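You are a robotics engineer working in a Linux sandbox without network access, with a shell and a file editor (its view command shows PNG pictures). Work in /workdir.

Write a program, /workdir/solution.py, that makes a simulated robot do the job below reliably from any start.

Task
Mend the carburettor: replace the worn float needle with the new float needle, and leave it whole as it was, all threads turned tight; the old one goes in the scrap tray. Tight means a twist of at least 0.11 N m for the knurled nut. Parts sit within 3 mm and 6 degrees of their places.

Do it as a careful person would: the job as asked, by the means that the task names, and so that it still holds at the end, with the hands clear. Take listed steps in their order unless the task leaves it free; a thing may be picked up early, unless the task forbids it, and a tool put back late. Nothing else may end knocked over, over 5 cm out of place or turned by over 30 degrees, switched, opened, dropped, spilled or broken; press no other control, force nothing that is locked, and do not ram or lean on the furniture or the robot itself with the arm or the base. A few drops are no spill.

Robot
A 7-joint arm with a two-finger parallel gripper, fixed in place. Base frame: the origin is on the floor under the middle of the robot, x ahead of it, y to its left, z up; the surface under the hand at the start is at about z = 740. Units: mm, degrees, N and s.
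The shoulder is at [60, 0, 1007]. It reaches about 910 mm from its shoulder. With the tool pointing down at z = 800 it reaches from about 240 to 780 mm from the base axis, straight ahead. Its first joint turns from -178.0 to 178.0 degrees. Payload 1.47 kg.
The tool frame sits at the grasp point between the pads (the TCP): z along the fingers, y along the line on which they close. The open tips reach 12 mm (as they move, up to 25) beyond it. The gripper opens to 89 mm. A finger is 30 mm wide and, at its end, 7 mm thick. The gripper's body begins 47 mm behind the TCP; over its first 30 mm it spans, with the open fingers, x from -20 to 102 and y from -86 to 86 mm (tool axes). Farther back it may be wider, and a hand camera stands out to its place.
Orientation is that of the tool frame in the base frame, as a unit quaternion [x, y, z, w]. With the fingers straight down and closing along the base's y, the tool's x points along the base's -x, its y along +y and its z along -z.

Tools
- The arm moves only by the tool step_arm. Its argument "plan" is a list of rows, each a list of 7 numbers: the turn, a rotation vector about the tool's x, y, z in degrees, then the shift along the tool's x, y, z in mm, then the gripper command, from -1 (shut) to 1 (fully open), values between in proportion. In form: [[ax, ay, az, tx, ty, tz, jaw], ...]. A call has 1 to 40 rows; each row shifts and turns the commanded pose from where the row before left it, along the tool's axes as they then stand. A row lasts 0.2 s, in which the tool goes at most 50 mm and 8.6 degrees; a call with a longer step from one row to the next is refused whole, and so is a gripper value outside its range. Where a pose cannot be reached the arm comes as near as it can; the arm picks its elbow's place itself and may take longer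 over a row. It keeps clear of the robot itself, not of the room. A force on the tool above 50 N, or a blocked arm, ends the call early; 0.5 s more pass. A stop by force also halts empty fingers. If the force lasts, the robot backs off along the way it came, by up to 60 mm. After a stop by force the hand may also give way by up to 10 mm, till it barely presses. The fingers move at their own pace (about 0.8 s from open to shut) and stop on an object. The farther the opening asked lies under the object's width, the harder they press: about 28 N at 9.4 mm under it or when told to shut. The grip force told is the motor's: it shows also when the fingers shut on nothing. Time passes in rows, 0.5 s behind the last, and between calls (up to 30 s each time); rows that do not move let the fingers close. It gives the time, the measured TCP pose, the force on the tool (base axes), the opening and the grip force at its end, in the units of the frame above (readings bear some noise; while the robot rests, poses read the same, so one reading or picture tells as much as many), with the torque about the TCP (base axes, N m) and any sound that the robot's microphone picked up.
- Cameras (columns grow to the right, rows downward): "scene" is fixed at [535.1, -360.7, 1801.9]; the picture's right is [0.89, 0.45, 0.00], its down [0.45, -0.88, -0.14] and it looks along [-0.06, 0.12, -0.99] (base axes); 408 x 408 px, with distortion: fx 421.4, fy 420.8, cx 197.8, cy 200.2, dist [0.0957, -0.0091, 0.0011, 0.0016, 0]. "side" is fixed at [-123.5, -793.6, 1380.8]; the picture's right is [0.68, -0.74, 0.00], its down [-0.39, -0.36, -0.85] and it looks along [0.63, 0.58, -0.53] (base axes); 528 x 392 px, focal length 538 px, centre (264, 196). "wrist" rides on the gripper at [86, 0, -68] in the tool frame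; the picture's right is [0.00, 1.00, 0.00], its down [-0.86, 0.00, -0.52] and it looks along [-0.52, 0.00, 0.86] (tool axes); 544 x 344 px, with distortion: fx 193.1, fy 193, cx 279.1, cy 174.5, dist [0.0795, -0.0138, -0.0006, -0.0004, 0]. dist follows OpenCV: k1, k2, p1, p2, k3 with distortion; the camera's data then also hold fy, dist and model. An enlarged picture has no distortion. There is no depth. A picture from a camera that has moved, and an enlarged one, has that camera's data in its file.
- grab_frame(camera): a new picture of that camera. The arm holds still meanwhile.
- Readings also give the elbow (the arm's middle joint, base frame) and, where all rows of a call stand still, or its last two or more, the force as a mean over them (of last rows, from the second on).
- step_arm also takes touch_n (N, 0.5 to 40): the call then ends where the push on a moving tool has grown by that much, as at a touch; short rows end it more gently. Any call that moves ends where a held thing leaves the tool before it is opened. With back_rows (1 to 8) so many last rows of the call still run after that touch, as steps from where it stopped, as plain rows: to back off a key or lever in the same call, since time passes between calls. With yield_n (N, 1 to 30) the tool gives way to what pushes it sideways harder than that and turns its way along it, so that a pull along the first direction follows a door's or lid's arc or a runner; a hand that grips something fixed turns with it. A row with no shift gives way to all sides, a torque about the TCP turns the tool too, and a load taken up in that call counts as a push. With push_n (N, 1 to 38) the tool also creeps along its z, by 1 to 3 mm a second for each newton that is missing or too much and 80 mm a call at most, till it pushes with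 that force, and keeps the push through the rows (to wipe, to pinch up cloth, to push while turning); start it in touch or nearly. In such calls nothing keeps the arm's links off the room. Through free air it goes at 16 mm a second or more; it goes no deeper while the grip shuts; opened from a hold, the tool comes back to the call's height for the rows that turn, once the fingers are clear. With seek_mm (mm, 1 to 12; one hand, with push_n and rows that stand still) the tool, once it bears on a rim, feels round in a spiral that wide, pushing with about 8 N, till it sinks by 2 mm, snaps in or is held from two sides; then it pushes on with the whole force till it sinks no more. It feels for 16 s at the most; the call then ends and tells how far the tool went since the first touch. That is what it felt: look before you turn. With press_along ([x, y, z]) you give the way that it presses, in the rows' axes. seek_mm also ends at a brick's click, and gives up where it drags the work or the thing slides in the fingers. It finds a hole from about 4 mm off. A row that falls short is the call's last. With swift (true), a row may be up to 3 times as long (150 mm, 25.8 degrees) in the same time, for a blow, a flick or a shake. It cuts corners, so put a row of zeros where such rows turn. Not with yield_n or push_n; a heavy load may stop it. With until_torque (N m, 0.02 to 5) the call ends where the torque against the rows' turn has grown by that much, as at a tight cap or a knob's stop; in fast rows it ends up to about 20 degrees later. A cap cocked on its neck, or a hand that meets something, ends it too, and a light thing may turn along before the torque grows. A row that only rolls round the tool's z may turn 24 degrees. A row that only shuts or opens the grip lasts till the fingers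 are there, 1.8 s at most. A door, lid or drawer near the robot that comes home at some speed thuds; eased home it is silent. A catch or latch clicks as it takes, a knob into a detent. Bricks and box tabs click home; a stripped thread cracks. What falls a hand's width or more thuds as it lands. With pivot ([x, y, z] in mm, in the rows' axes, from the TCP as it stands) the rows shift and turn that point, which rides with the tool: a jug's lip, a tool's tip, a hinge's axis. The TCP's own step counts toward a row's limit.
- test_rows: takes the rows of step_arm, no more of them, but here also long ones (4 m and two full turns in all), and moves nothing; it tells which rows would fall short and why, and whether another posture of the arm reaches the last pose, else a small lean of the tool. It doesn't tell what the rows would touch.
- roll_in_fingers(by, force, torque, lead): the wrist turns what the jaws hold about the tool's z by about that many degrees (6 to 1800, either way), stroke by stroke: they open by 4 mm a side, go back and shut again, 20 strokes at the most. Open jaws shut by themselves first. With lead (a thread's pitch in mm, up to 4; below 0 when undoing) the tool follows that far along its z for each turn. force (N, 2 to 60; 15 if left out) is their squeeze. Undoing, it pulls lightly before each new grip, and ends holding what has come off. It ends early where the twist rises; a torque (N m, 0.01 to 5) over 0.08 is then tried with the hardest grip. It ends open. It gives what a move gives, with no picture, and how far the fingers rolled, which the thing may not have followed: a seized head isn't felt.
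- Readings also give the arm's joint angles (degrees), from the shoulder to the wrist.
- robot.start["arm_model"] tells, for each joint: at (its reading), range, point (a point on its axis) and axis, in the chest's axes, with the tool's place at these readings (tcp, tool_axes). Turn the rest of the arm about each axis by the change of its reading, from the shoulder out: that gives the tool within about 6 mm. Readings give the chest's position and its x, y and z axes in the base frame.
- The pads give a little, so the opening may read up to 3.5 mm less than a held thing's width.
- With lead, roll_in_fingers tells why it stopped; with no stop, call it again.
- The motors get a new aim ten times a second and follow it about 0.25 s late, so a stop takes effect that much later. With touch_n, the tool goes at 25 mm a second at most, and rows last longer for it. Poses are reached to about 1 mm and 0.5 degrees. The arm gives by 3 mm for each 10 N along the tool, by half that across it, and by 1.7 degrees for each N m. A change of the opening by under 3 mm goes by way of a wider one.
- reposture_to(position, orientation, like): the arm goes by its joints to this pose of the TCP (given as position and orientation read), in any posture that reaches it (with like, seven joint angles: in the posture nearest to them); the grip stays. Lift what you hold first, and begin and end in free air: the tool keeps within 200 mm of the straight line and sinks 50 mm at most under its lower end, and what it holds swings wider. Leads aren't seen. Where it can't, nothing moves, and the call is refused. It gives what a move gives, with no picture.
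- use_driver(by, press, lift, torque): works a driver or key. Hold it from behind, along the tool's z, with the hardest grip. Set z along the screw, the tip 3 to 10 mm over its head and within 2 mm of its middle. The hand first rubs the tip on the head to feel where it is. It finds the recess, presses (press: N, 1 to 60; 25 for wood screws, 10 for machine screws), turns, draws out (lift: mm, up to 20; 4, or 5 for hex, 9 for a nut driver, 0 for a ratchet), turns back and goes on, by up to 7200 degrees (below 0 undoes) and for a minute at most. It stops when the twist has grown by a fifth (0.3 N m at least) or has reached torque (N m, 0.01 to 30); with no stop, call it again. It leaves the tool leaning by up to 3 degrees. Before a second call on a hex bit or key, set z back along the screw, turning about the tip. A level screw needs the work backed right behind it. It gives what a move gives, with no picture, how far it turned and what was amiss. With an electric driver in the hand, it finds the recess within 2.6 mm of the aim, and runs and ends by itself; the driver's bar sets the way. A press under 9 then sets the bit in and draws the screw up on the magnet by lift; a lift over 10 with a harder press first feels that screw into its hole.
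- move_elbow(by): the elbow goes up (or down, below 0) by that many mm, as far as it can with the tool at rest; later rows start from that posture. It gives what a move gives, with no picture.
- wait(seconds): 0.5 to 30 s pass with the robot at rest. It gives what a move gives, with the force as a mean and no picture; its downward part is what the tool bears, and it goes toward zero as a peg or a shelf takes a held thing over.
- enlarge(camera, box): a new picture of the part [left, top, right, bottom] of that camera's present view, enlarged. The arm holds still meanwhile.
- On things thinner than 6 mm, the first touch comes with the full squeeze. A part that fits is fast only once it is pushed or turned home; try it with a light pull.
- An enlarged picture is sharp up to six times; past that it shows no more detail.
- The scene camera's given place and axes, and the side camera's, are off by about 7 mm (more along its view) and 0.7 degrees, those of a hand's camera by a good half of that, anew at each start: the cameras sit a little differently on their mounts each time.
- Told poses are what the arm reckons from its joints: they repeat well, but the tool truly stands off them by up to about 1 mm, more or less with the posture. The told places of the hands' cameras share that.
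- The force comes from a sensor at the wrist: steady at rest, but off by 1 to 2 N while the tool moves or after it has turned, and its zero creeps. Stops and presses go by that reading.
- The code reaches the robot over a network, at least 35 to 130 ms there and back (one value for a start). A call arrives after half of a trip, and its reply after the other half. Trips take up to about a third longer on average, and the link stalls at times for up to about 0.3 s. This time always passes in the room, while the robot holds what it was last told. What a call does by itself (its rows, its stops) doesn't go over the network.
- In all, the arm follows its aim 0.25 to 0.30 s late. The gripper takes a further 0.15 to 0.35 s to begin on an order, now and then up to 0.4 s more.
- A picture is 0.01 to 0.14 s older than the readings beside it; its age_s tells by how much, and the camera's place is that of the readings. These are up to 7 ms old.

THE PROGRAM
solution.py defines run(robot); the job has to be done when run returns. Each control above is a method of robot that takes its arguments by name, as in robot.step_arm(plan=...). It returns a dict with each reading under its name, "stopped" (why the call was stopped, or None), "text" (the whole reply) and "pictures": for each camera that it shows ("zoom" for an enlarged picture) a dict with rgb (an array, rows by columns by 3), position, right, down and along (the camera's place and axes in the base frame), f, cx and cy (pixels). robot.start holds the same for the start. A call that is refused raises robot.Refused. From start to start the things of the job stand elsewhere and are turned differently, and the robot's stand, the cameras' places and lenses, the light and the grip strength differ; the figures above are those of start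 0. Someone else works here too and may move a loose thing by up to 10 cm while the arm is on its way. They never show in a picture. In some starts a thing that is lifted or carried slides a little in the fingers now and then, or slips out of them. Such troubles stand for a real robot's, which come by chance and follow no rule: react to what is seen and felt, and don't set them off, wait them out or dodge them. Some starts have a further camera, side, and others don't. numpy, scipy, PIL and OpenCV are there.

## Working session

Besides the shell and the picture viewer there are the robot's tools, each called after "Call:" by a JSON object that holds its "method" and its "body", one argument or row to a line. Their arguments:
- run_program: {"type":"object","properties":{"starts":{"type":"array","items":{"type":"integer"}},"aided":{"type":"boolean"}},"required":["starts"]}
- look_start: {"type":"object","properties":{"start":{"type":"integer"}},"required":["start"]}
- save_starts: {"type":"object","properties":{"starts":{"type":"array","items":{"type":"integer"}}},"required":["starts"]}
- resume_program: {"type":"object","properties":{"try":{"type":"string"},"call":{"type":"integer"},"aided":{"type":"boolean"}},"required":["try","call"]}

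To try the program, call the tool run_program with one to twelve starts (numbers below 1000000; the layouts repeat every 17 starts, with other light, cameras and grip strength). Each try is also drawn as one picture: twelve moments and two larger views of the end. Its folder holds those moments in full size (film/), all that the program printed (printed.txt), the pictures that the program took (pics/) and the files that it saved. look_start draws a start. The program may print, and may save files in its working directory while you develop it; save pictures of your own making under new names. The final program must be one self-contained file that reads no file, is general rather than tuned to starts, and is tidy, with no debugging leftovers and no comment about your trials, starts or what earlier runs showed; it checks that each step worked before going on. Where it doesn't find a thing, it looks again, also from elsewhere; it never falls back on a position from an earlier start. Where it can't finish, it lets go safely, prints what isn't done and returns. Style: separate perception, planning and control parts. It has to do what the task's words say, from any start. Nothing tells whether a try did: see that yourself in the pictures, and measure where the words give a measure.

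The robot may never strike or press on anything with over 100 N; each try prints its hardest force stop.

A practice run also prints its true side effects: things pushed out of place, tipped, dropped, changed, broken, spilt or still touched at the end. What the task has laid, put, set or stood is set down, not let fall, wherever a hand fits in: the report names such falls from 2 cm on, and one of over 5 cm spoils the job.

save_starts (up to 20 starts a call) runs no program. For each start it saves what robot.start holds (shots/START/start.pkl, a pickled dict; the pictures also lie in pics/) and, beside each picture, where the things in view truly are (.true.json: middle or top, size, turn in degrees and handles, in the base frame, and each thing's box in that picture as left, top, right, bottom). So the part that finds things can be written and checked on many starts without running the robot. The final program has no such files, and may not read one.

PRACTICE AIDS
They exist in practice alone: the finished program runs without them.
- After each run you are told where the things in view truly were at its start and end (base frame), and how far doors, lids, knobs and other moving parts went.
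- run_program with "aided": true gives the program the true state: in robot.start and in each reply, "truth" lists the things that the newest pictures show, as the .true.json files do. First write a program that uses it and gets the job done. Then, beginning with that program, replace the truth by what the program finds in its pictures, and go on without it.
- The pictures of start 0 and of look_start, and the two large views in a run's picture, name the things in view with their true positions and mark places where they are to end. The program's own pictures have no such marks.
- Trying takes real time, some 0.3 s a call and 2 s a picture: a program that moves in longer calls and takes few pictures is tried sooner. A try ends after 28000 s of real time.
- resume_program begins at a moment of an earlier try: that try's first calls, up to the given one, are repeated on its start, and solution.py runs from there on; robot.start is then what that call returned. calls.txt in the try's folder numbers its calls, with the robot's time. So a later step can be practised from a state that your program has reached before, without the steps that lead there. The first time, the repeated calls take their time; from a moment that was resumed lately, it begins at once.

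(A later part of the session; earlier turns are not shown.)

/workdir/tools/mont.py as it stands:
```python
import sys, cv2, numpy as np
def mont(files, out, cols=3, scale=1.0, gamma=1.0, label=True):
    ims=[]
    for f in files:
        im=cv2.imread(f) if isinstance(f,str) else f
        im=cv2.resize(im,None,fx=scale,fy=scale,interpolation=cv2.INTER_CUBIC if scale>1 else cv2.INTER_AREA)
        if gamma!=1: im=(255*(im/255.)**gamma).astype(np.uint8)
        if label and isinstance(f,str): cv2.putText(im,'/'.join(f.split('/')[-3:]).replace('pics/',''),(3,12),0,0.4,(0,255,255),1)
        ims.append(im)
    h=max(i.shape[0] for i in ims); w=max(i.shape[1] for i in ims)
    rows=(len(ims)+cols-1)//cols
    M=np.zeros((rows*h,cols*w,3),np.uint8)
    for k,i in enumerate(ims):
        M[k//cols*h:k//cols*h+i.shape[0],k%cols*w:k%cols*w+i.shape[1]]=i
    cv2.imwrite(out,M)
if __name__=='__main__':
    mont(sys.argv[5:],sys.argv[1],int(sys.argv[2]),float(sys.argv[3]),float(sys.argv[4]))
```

View /workdir/start0/pics/000_side.png

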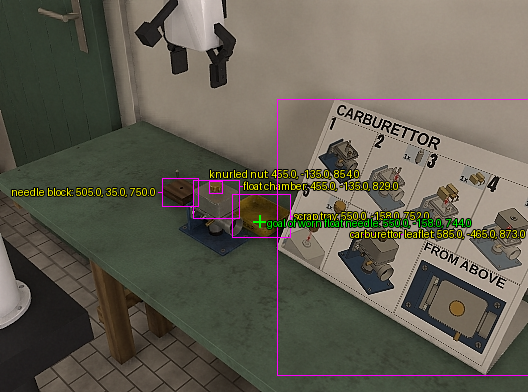

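```bash
cd /workdir && grep -n -E "^(4[0-8]|15[0-9]|16[0-9]) " runs/018_start4/log.txt | cut -c1-260; echo; grep -n -E "^(17[3-9]|18[0-5]) " runs/018_start2/log.txt | cut -c1-260; python3 tools/pk.py v/a.png 3 1.0 runs/018_start4/d018* runs/018_start4/d019* runs/018_start4/d020* runs/018_start4/d033* runs/018_start4/d034* runs/018_start4/d035* runs/018_start4/d036* runs/018_start2/d039* runs/018_start2/d040*
```

```text
32:40 t78 step_arm follow<go<take<g n2 {} p[ 399.6 -185.5  780.5] a[-179.   -0.] F[ 0.1  0.5 -0.3] T[-0.07, 0.02, -0.02] op6.7 g28 j[ -6.  149.3] 
34:41 t84 step_arm follow<go<travel<put n29 {} p[454.6 -40.4 884.1] a[-90.  90.] F[-2.9 -0.3  1.9] T[0.24, -0.01, 0.43] op6.7 g28 j[ 12.5 159.1] 
37:43 t86 step_arm follow<feel<put<g n3 {'touch_n': 3.0} p[454.6 -40.3 876.1] a[-90.  90.] F[-0.3  0.3 -0.1] T[0.0, 0.0, 0.05] op6.7 g28 j[ 12.3 159.9] 
38:44 t89 step_arm follow<feel<put<g n10 {'touch_n': 3.0} p[454.9 -40.  868.8] a[-90.  90.] F[0.4 0.1 0.8] T[0.04, 0.0, -0.07] op6.7 g28 j[ 12.1 160.6] stopped in row 10: TOUCH
39:45 t90 step_arm set_opening<release<put<g n1 {} p[454.8 -41.  869. ] a[-90.  90.] F[ 0.  -0.2  0. ] T[0.0, 0.0, 0.0] op18.8 g0 j[ 12.  160.6] 
40:46 t91 step_arm follow<go<release<put n3 {} p[454.9 -10.2 868.6] a[-89.9  89.9] F[ 0.2  0.3 -0.3] T[-0.06, -0.01, -0.02] op18.8 g0 j[ 13.1 160.4] 
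42:47 t96 step_arm follow<go<travel<look n21 {} p[453.5 -36.  951.9] a[-89.8   0. ] F[-4.1  2.   0.1] T[-0.29, -0.6, 0.01] op18.8 g0 j[-8.7 86.6] 
149:150 t300 step_arm set_opening<take<g<carry_out n1 {} p[590.2 -54.1 800.1] a[60.1  0.1] F[0.2 0.6 0.2] T[-0.1, 0.03, 0.01] op57.1 g0 j[ -7.4 -69.3] 
150:151 t304 step_arm follow<go<travel<take n20 {} p[455.5 -79.  875.7] a[90.2  0.2] F[ 2.1 -0.1 -0.3] T[0.03, 0.31, 0.0] op57.1 g0 j[ -11.6 -100.6] 
152:152 t307 step_arm follow<feel<take<g n11 {'touch_n': 3.0} p[455.3 -79.4 845.9] a[90.2  0.2] F[-0.7  0.1  0.3] T[-0.02, -0.09, 0.0] op57.1 g0 j[ -11.8 -101.4] 
153:153 t309 step_arm set_opening<squeeze<take<g n1 {} p[455.2 -79.4 846. ] a[90.2  0.2] F[-0.3 -0.1  1. ] T[0.02, -0.02, 0.01] op44.8 g28 j[ -11.8 -101.4] 
154:154 t310 step_arm follow<go<take<g n5 {} p[455.2 -79.2 896.1] a[90.2  0.2] F[-0.4  0.   0. ] T[0.0, -0.05, -0.01] op44.8 g28 j[ -11.4 -100.2] 
156:155 t314 step_arm follow<go<travel<put n17 {} p[396.5 145.  788.9] a[60.1  0.1] F[-1.7  0.3  0.4] T[-0.06, -0.25, 0.0] op44.8 g28 j[ 12.3 -36.9] 
159:157 t316 step_arm follow<feel<put<g n4 {'touch_n': 3.0} p[396.8 145.4 779.5] a[60.1  0.1] F[ 0.  -0.3  0.3] T[0.04, -0.01, 0.01] op44.8 g29 j[ 12.2 -36.2] 
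160:158 t319 step_arm follow<feel<put<g n10 {'touch_n': 3.0} p[396.9 145.5 773.9] a[60.1  0.1] F[-0.1  0.3  0.7] T[-0.05, 0.0, 0.0] op44.8 g28 j[ 12.1 -35.8] stopped in row 10: TOUCH
161:159 t320 step_arm set_opening<release<put<g n1 {} p[397.  145.5 773.9] a[60.1  0.1] F[0.  0.2 0.5] T[-0.03, -0.01, 0.0] op56.8 g0 j[ 12.1 -35.8] 
162:160 t321 step_arm follow<go<release<put n3 {} p[396.8 145.6 804.2] a[60.1  0.2] F[0.3 0.1 0.5] T[0.0, 0.04, -0.01] op56.8 g0 j[ 12.5 -37.6] 
164:161 t323 step_arm set_opening<take<g<carry_out n1 {} p[396.9 145.6 804.3] a[60.1  0.1] F[0.2 0.  0. ] T[0.0, 0.03, -0.01] op19.9 g0 j[ 12.5 -37.6] 
165:162 t330 step_arm follow<go<travel<take n32 {} p[ 455.3 -108.9  881.5] a[-89.8  -0.2] F[ 1.8 -0.1 -0.3] T[0.01, 0.27, -0.01] op19.9 g0 j[ 5.1 73.8] 
167:163 t333 step_arm follow<feel<take<g n11 {'touch_n': 3.0} p[ 455.8 -108.5  851.3] a[-89.8  -0.2] F[-0.2  0.1  0.3] T[-0.01, -0.02, 0.01] op19.9 g0 j[ 5.1 74.2] 
168:164 t334 step_arm set_opening<squeeze<take<g n1 {} p[ 457.8 -109.   856. ] a[-89.9  -0.2] F[0.3 0.1 1.5] T[0.0, 0.06, 0.0] op0.0 g23 j[ 5. 74.] stopped in row 1: the held thing left the tool; the commanded pose is now the measured one

180:173 t343 step_arm follow<go<release<put n3 {} p[398.  146.6 803. ] a[60.3  0.1] F[ 0.6  0.3 -0.2] T[-0.03, 0.08, -0.01] op56.6 g0 j[ 12.5 -37. ] 
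182:174 t344 step_arm set_opening<take<g<carry_out n1 {} p[398.1 146.7 803. ] a[60.3  0.1] F[ 0.6  0.3 -0.2] T[-0.04, 0.09, 0.0] op20.1 g0 j[ 12.5 -37. ] 
183:175 t352 step_arm follow<go<travel<take n32 {} p[ 455.1 -107.6  880.1] a[-89.8  -0.2] F[ 0.2  0.2 -0.2] T[-0.01, 0.02, 0.0] op20.1 g0 j[ 5.  74.1] 
185:176 t355 step_arm follow<feel<take<g n11 {'touch_n': 3.0} p[ 454.6 -107.4  850.4] a[-89.8  -0.2] F[-0.1 -0.2 -0.1] T[0.02, -0.01, 0.0] op20.1 g0 j[ 4.9 74.4] 
186:177 t356 step_arm set_opening<squeeze<take<g n1 {} p[ 455.4 -107.6  850.3] a[-89.8  -0.2] F[-0.2 -0.3 -0.2] T[0.05, -0.03, -0.01] op6.8 g28 j[ 4.9 74.4] 
187:178 t357 step_arm follow<go<take<g n2 {} p[ 455.  -107.5  870.6] a[-89.8  -0.2] F[ 0.2 -0.4 -0.4] T[0.05, 0.02, -0.01] op6.8 g28 j[ 4.8 74.2] 
189:179 t361 step_arm follow<go<travel<put n18 {} p[ 422.5 -286.2  797.7] a[-120.6   -0. ] F[ 0.3 -0.3 -0.1] T[0.05, 0.05, 0.0] op6.8 g28 j[-7.1 80.1] 
192:181 t363 step_arm follow<feel<put<g n4 {'touch_n': 3.0} p[ 422.8 -286.1  788.8] a[-120.6   -0. ] F[-0.2 -0.4  0.4] T[0.05, -0.04, 0.01] op6.8 g28 j[-7.  79.9] 
193:182 t365 step_arm follow<feel<put<g n9 {'touch_n': 3.0} p[ 422.8 -286.6  782.2] a[-120.6   -0. ] F[ 0.1 -0.1  0. ] T[0.01, 0.01, -0.01] op6.8 g27 j[-7.  79.7] stopped in row 9: TOUCH
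194:183 t366 step_arm set_opening<release<put<g n1 {} p[ 422.8 -286.6  782.2] a[-120.6   -0. ] F[-0.1  0.  -0.2] T[0.0, -0.01, 0.0] op20.1 g0 j[-7.  79.7] 
195:184 t368 step_arm follow<go<release<put n3 {} p[ 422.9 -285.9  812.3] a[-120.6   -0. ] F[-0.1  0.1 -0.2] T[-0.01, -0.02, 0.0] op20.1 g0 j[-7.6 80.4] 
197:185 t370 step_arm follow<go<travel<look n8 {} p[ 445.8 -253.9  837.9] a[-120.6   -0. ] F[-0.1  0.  -0.4] T[0.01, -0.01, -0.01] op20.1 g0 j[-6.3 86.2] 
```

View /workdir/v/a.png

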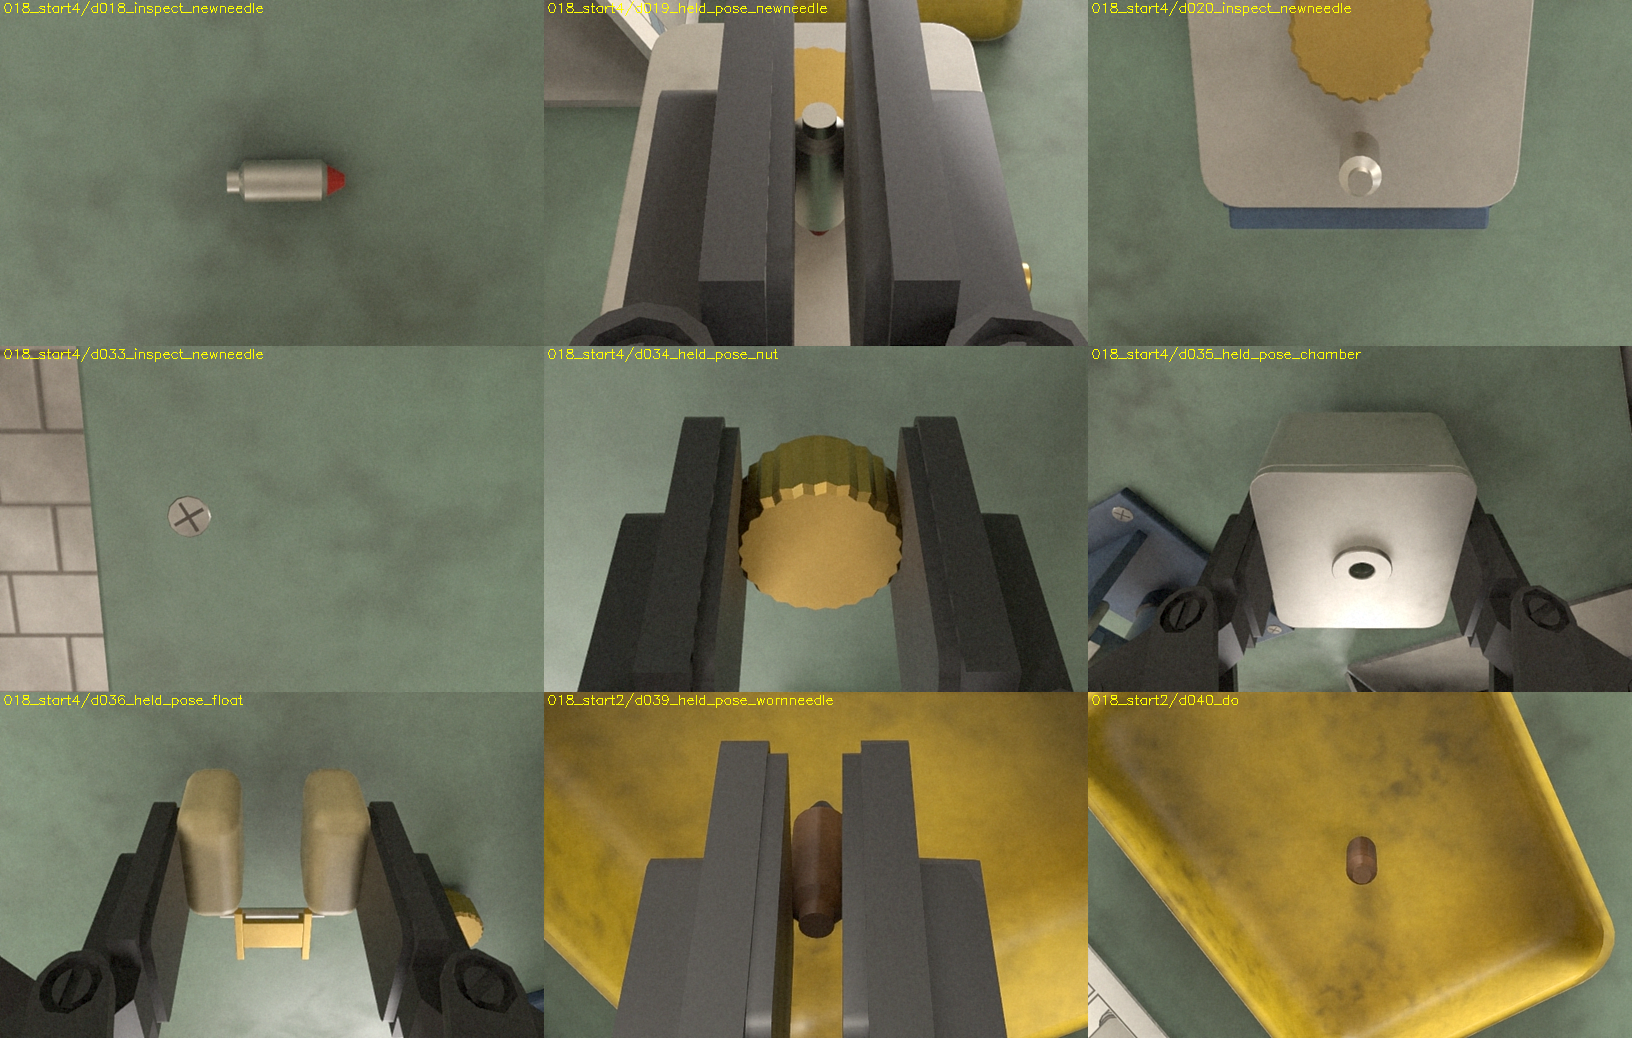

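View /workdir/runs/018_start4/film.png

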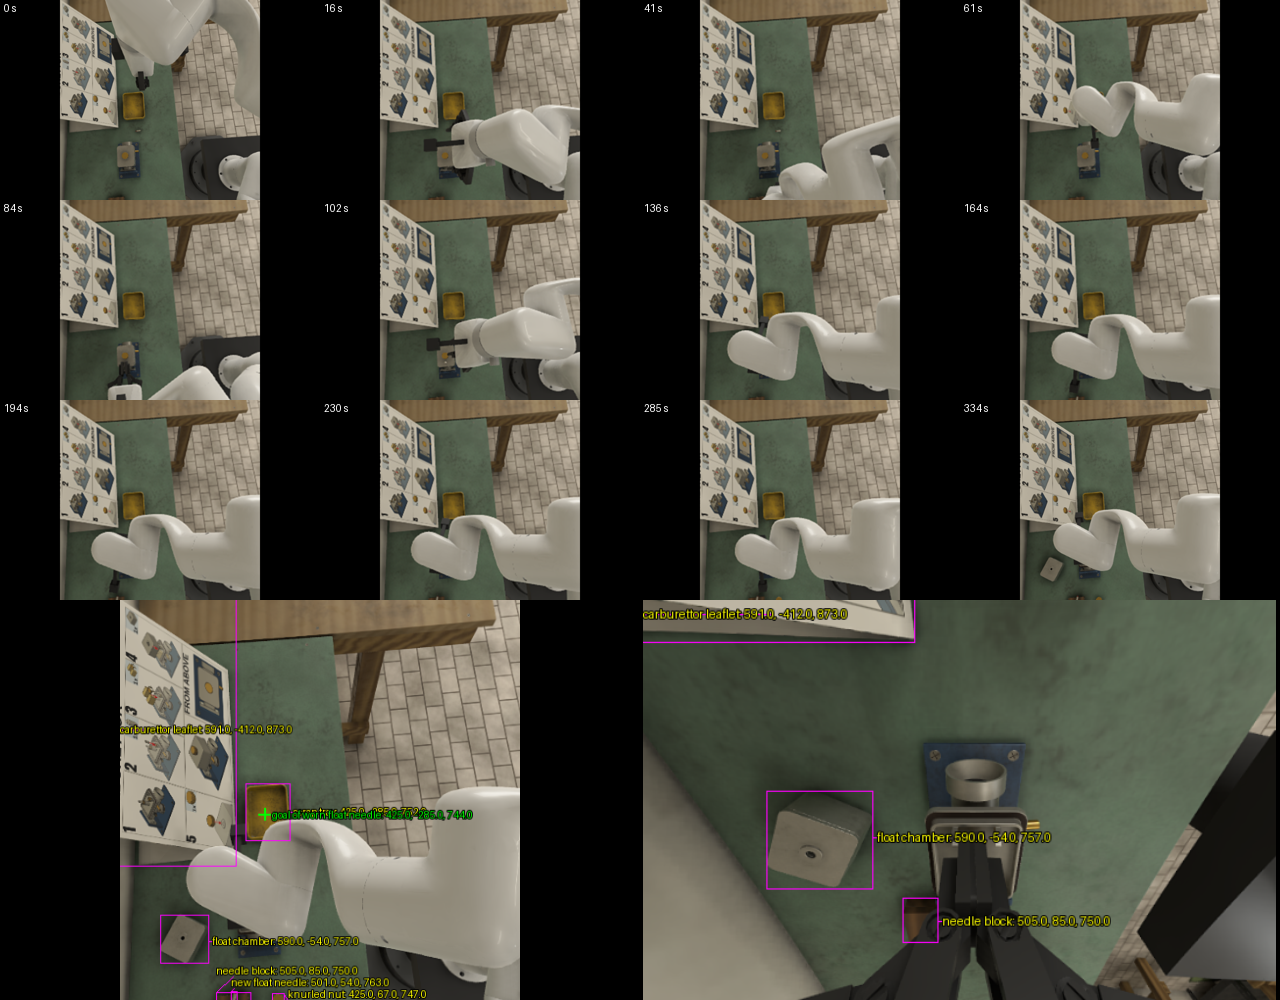

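```bash
cd /workdir && ls runs/008_start0 runs/009_start0 runs/010_start0 runs/011_start0 runs/017_start3 | grep -v calls | tr '\n' ' '; echo; ls runs/010_start0/pics runs/009_start0/pics | tr '\n' ' '; cat runs/017_start3/printed.txt | cut -c1-200; cat tools/mont.py
```

```text
runs/008_start0: d00_z.pkl d00_z.png d01_z.pkl d01_z.png d02_z.pkl d02_z.png d03_z.pkl d03_z.png d04_z.pkl d04_z.png d05_z.pkl d05_z.png d06_z.pkl d06_z.png d07_z.pkl d07_z.png d08_z.pkl d08_z.png d09_z.pkl d09_z.png d10_z.pkl d10_z.png d11_z.pkl d11_z.png d12_z.pkl d12_z.png d13_z.pkl d13_z.png d14_z.pkl d14_z.png d15_z.pkl d15_z.png d16_z.pkl d16_z.png d17_z.pkl d17_z.png film film.png pics printed.txt solution.py  runs/009_start0: film film.png pics printed.txt solution.py  runs/010_start0: d00_z.pkl d00_z.png d01_z.pkl d01_z.png d02_z.pkl d02_z.png d03_z.pkl d03_z.png d04_z.pkl d04_z.png d05_z.pkl d05_z.png d06_z.pkl d06_z.png d07_z.pkl d07_z.png d08_z.pkl d08_z.png d09_z.pkl d09_z.png d10_z.pkl d10_z.png d11_z.pkl d11_z.png d12_z.pkl d12_z.png d13_z.pkl d13_z.png d14_z.pkl d14_z.png d15_z.pkl d15_z.png d16_z.pkl d16_z.png d17_z.pkl d17_z.png film film.png pics printed.txt solution.py  runs/011_start0: d00_z.pkl d00_z.png d01_z.pkl d01_z.png d02_z.pkl d02_z.png d03_z.pkl d03_z.png d04_z.pkl d04_z.png d05_z.pkl d05_z.png d06_z.pkl d06_z.png d07_z.pkl d07_z.png d08_z.pkl d08_z.png d09_z.pkl d09_z.png d10_z.pkl d10_z.png d11_z.pkl d11_z.png d12_z.pkl d12_z.png d13_z.pkl d13_z.png d14_z.pkl d14_z.png film film.png pics printed.txt solution.py  runs/017_start3: d000_note_furniture.pkl d001_sharpen_carburettor.pkl d002_sharpen_scraptray.pkl d003_sharpen_needleblock.pkl d004_calibrate.pkl d005_calibrate.pkl d006_calibrate.pkl d007_note_furniture.pkl d008_sharpen_carburettor.pkl d009_sharpen_scraptray.pkl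 d010_sharpen_needleblock.pkl d011_spot_newneedle.pkl d012_spot_newneedle.pkl d013_spot_newneedle.pkl d014_spot_newneedle.pkl d015_measure_carburettor.pkl d016_measure_carburettor.pkl d017_measure_carburettor.pkl d018_inspect_newneedle.pkl d019_held_pose_nut.pkl d020_held_pose_chamber.pkl d021_held_pose_float.pkl d022_held_pose_wornneedle.pkl d023_do.pkl d024_inspect_newneedle.pkl d025_held_pose_newneedle.pkl d026_fit_newneedle.pkl d027_inspect_float.pkl d028_held_pose_float.pkl d029_fit_float.pkl d030_inspect_chamber.pkl d031_held_pose_chamber.pkl film film.png log.txt pics printed.txt solution.py 
runs/009_start0/pics: 000_scene.json 000_scene.png 000_side.json 000_side.png 000_wrist.json 000_wrist.png  runs/010_start0/pics: 107_zoom.json 107_zoom.png 110_wrist.json 110_wrist.png 111_zoom.json 111_zoom.png 113_zoom.json 113_zoom.png 114_side.json 114_side.png 115_zoom.json 115_zoom.png 117_zoom.json 117_zoom.png 119_zoom.json 119_zoom.png 120_zoom.json 120_zoom.png 122_zoom.json 122_zoom.png 123_zoom.json 123_zoom.png 129_zoom.json 129_zoom.png 133_zoom.json 133_zoom.png 135_zoom.json 135_zoom.png 137_zoom.json 137_zoom.png 139_zoom.json 139_zoom.png 143_zoom.json 143_zoom.png 144_zoom.json 144_zoom.png 146_zoom.json 146_zoom.png 148_zoom.json 148_zoom.png 150_zoom.json 150_zoom.png [13 t18] calibrate 0.73 [ 90.1   4.4 -66.6]
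[21 t18] spot new needle 0.83 [-205.4  132.6    0. ] y45 up1.00
[24 t36] step_arm STOPPED: stopped in row 9: the force on the tool changed by as much as was asked; the commanded pose now lies on the row's line, as far along as the tool got
[25 t37] feel_floor 740.91
[31 t50] measure_carburettor 0.57 err [0.2 0.1 0.7] z740.2
[33 t54] recognise new needle 0.66 [-207.   134.1    0.7] y44 up1.00 err [-0.4  0.2  0.9]
[42 t78] step_arm STOPPED: stopped in row 4: the force on the tool changed by as much as was asked; the commanded pose now lies on the row's line, as far along as the tool got
[48 t94] step_arm STOPPED: stopped in row 4: the force on the tool changed by as much as was asked; the commanded pose now lies on the row's line, as far along as the tool got
[54 t111] step_arm STOPPED: stopped in row 4: the force on the tool changed by as much as was asked; the commanded pose now lies on the row's line, as far along as the tool got
[60 t127] step_arm STOPPED: stopped in row 4: the force on the tool changed by as much as was asked; the commanded pose now lies on the row's line, as far along as the tool got
[66 t143] step_arm STOPPED: stopped in row 4: the force on the tool changed by as much as was asked; the commanded pose now lies on the row's line, as far along as the tool got
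[72 t160] step_arm STOPPED: stopped in row 5: the force on the tool changed by as much as was asked; the commanded pose now lies on the row's line, as far along as the tool got
[78 t176] step_arm STOPPED: stopped in row 4: the force on the tool changed by as much as was asked; the commanded pose now lies on the row's line, as far along as the tool got
[84 t192] step_arm STOPPED: stopped in row 4: the force on the tool changed by as much as was asked; the commanded pose now lies on the row's line, as far along as the tool got
[90 t209] step_arm STOPPED: stopped in row 4: the force on the tool changed by as much as was asked; the commanded pose now lies on the row's line, as far along as the tool got
[96 t225] step_arm STOPPED: stopped in row 4: the force on the tool changed by as much as was asked; the commanded pose now lies on the row's line, as far along as the tool got
[102 t241] step_arm STOPPED: stopped in row 3: the force on the tool changed by as much as was asked; the commanded pose now lies on the row's line, as far along as the tool got
[108 t258] step_arm STOPPED: stopped in row 5: the force on the tool changed by as much as was asked; the commanded pose now lies on the row's line, as far along as the tool got
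[115 t277] undo done
[117 t280] held_pose nut 0.66 shift [ 3.3 -0.   0.2] rot [-0. -4.  0.] err [ 0.3 -0.1 -0.5]
[122 t287] step_arm STOPPED: stopped in row 10: the force on the tool changed by as much as was asked; the commanded pose now lies on the row's line, as far along as the tool got
[125 t291] put nut [ -30.  -120.     0.7] y165 up1.00 yaw 165 tilt 0 short -1.5
[133 t304] take chamber yaw -180 tilt 0 op 58.0
[135 t308] held_pose chamber 0.34 shift [ 1.4 -0.   0.9] rot [-0.1 -2.3  0.2] err [-1.1  1.2  3.1]
[140 t314] step_arm STOPPED: stopped in row 7: the force on the tool changed by as much as was asked; the commanded pose now lies on the row's line, as far along as the tool got
[143 t318] put chamber [-165.   -75.     0.7] y165 up1.00 yaw 165 tilt 0 short 3.2
[151 t331] take float yaw -180 tilt 0 op 44.9
[153 t335] held_pose float 0.36 shift [ 0.3 -0.1  0.9] rot [ 0. -1. -0.] 
[158 t342] step_arm STOPPED: stopped in row 10: the force on the tool changed by as much as was asked; the commanded pose now lies on the row's line, as far along as the tool got
[161 t345] put float [ 135.  -105.     0.7] y-15 up1.00 yaw 165 tilt 0 short 0.2
[169 t361] take worn needle yaw 0 tilt 0 op 6.8
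[171 t365] held_pose worn needle 0.50 shift [-0.1 -0.   0.4] rot [-0.  -0.8  0. ] err [0.2 0.1 0.7]
[176 t372] step_arm STOPPED: stopped in row 8: the force on the tool changed by as much as was asked; the commanded pose now lies on the row's line, as far along as the tool got
[179 t375] put worn needle [-31.2 107.    3.8] y-42 up1.00 yaw -42 tilt 0 short 0.5
[183 t380] recognise new needle 0.66 [-206.6  133.8    0.7] y45 up1.00 err [-0.3 -0.2  0.9]
[189 t390] take new needle yaw -15 tilt 0 op 6.8
[191 t397] held_pose new needle 0.16 shift [-1.  0. -1.] rot [ 0.   0.6 -0. ] err [-0.4  1.3  1.2]
[196 t404] step_arm STOPPED: stopped in row 7: the force on the tool changed by as much as was asked; the commanded pose now lies on the row's line, as far along as the tool got
[199 t407] put new needle [16.1  0.  72. ] y0 up1.00 yaw 0 tilt 0 short 0.4
[203 t413] recognise float 0.63 [ 134.2 -104.7    0.6] y-15 up1.00 
[211 t426] take float yaw -15 tilt 0 op 45.1
[213 t429] held_pose float 0.56 shift [-0.3  0.1  1.4] rot [0.  0.2 0. ] 
[218 t438] step_arm STOPPED: stopped in row 10: the force on the tool changed by as much as was asked; the commanded pose now lies on the row's line, as far along as the tool got
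[221 t442] put float [ 0.  0. 72.] y0 up1.00 yaw 0 tilt 0 short 0.4
[225 t448] recognise chamber 0.65 [-164.5  -74.8    0.2] y165 up1.00 err [ 0.  -0.6  1. ]
[233 t460] take chamber yaw -15 tilt 0 op 58.0
[235 t464] held_pose chamber 0.49 shift [-0.5 -0.   0.9] rot [-0.   0.7 -0. ] err [-0.6  0.4 -0.4]
[240 t473] step_arm STOPPED: stopped in row 10: the force on the tool changed by as much as was asked; the commanded pose now lies on the row's line, as far along as the tool got
[243 t476] put chamber [ 0.  0. 72.] y0 up1.00 yaw 0 tilt 0 short 0.7
[243 t476]  "solution.py", line 1422, in run
    try: _run(robot)
         ~~~~^^^^^^^
  File "solution.py", line 1337, in run
    Job(robot).do()
    ~~~~~~~~~~~~~^^
  File "solution.py", line 1329, in do
    self.fit(part)
    ~~~~~~~~^^^^^^
  File "solution.py", line 1311, in fit
    self.scout.look(carry(room.home(thing), thing.middle)[None], thing.radius + 10, self.arm.yaw, [thing, CARB])
    ~~~~~~~~~~~~~~~^^^^^^^^^^^^^^^^^^^^^^^^^^^^^^^^^^^^^^^^^^^^^^^^^^^^^^^^^^^^^^^^^^^^^^^^^^^^^^^^^^^^^^^^^^^^^
  File "solution.py", line 1128, in look
    self.pilot.travel(vantages(self.room, self.eyes.mount, points, 165, yaw, self.arm.opening, ignore))
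    ~~~~~~~~~~~~~~~~~^^^^^^^^^^^^^^^^^^^^^^^^^^^^^^^^^^^^^^^^^^^^^^^^^^^^^^^^^^^^^^^^^^^^^^^^^^^^^^^^^^
  File "solution.py", line 1031, in travel
    raise Mishap("there is no clear way for the hand")
<run_path>.Mishap: there is no clear way for the hand

[243 t476] END cpu 21
import sys, cv2, numpy as np
def mont(files, out, cols=3, scale=1.0, gamma=1.0, label=True):
    ims=[]
    for f in files:
        im=cv2.imread(f) if isinstance(f,str) else f
        im=cv2.resize(im,None,fx=scale,fy=scale,interpolation=cv2.INTER_CUBIC if scale>1 else cv2.INTER_AREA)
        if gamma!=1: im=(255*(im/255.)**gamma).astype(np.uint8)
        if label and isinstance(f,str): cv2.putText(im,'/'.join(f.split('/')[-3:]).replace('pics/',''),(3,12),0,0.4,(0,255,255),1)
        ims.append(im)
    h=max(i.shape[0] for i in ims); w=max(i.shape[1] for i in ims)
    rows=(len(ims)+cols-1)//cols
    M=np.zeros((rows*h,cols*w,3),np.uint8)
    for k,i in enumerate(ims):
        M[k//cols*h:k//cols*h+i.shape[0],k%cols*w:k%cols*w+i.shape[1]]=i
    cv2.imwrite(out,M)
if __name__=='__main__':
    mont(sys.argv[5:],sys.argv[1],int(sys.argv[2]),float(sys.argv[3]),float(sys.argv[4]))
```

```bash
cd /workdir && python3 tools/mont.py v/a.png 3 1.0 0.8 runs/010_start0/d0[0-9]_z.png runs/010_start0/d1[01]_z.png; python3 tools/pk.py v/b.png 3 1.0 runs/017_start3/d019* runs/017_start3/d02[0156789]* runs/017_start3/d031*
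```

```text
(no output)
```

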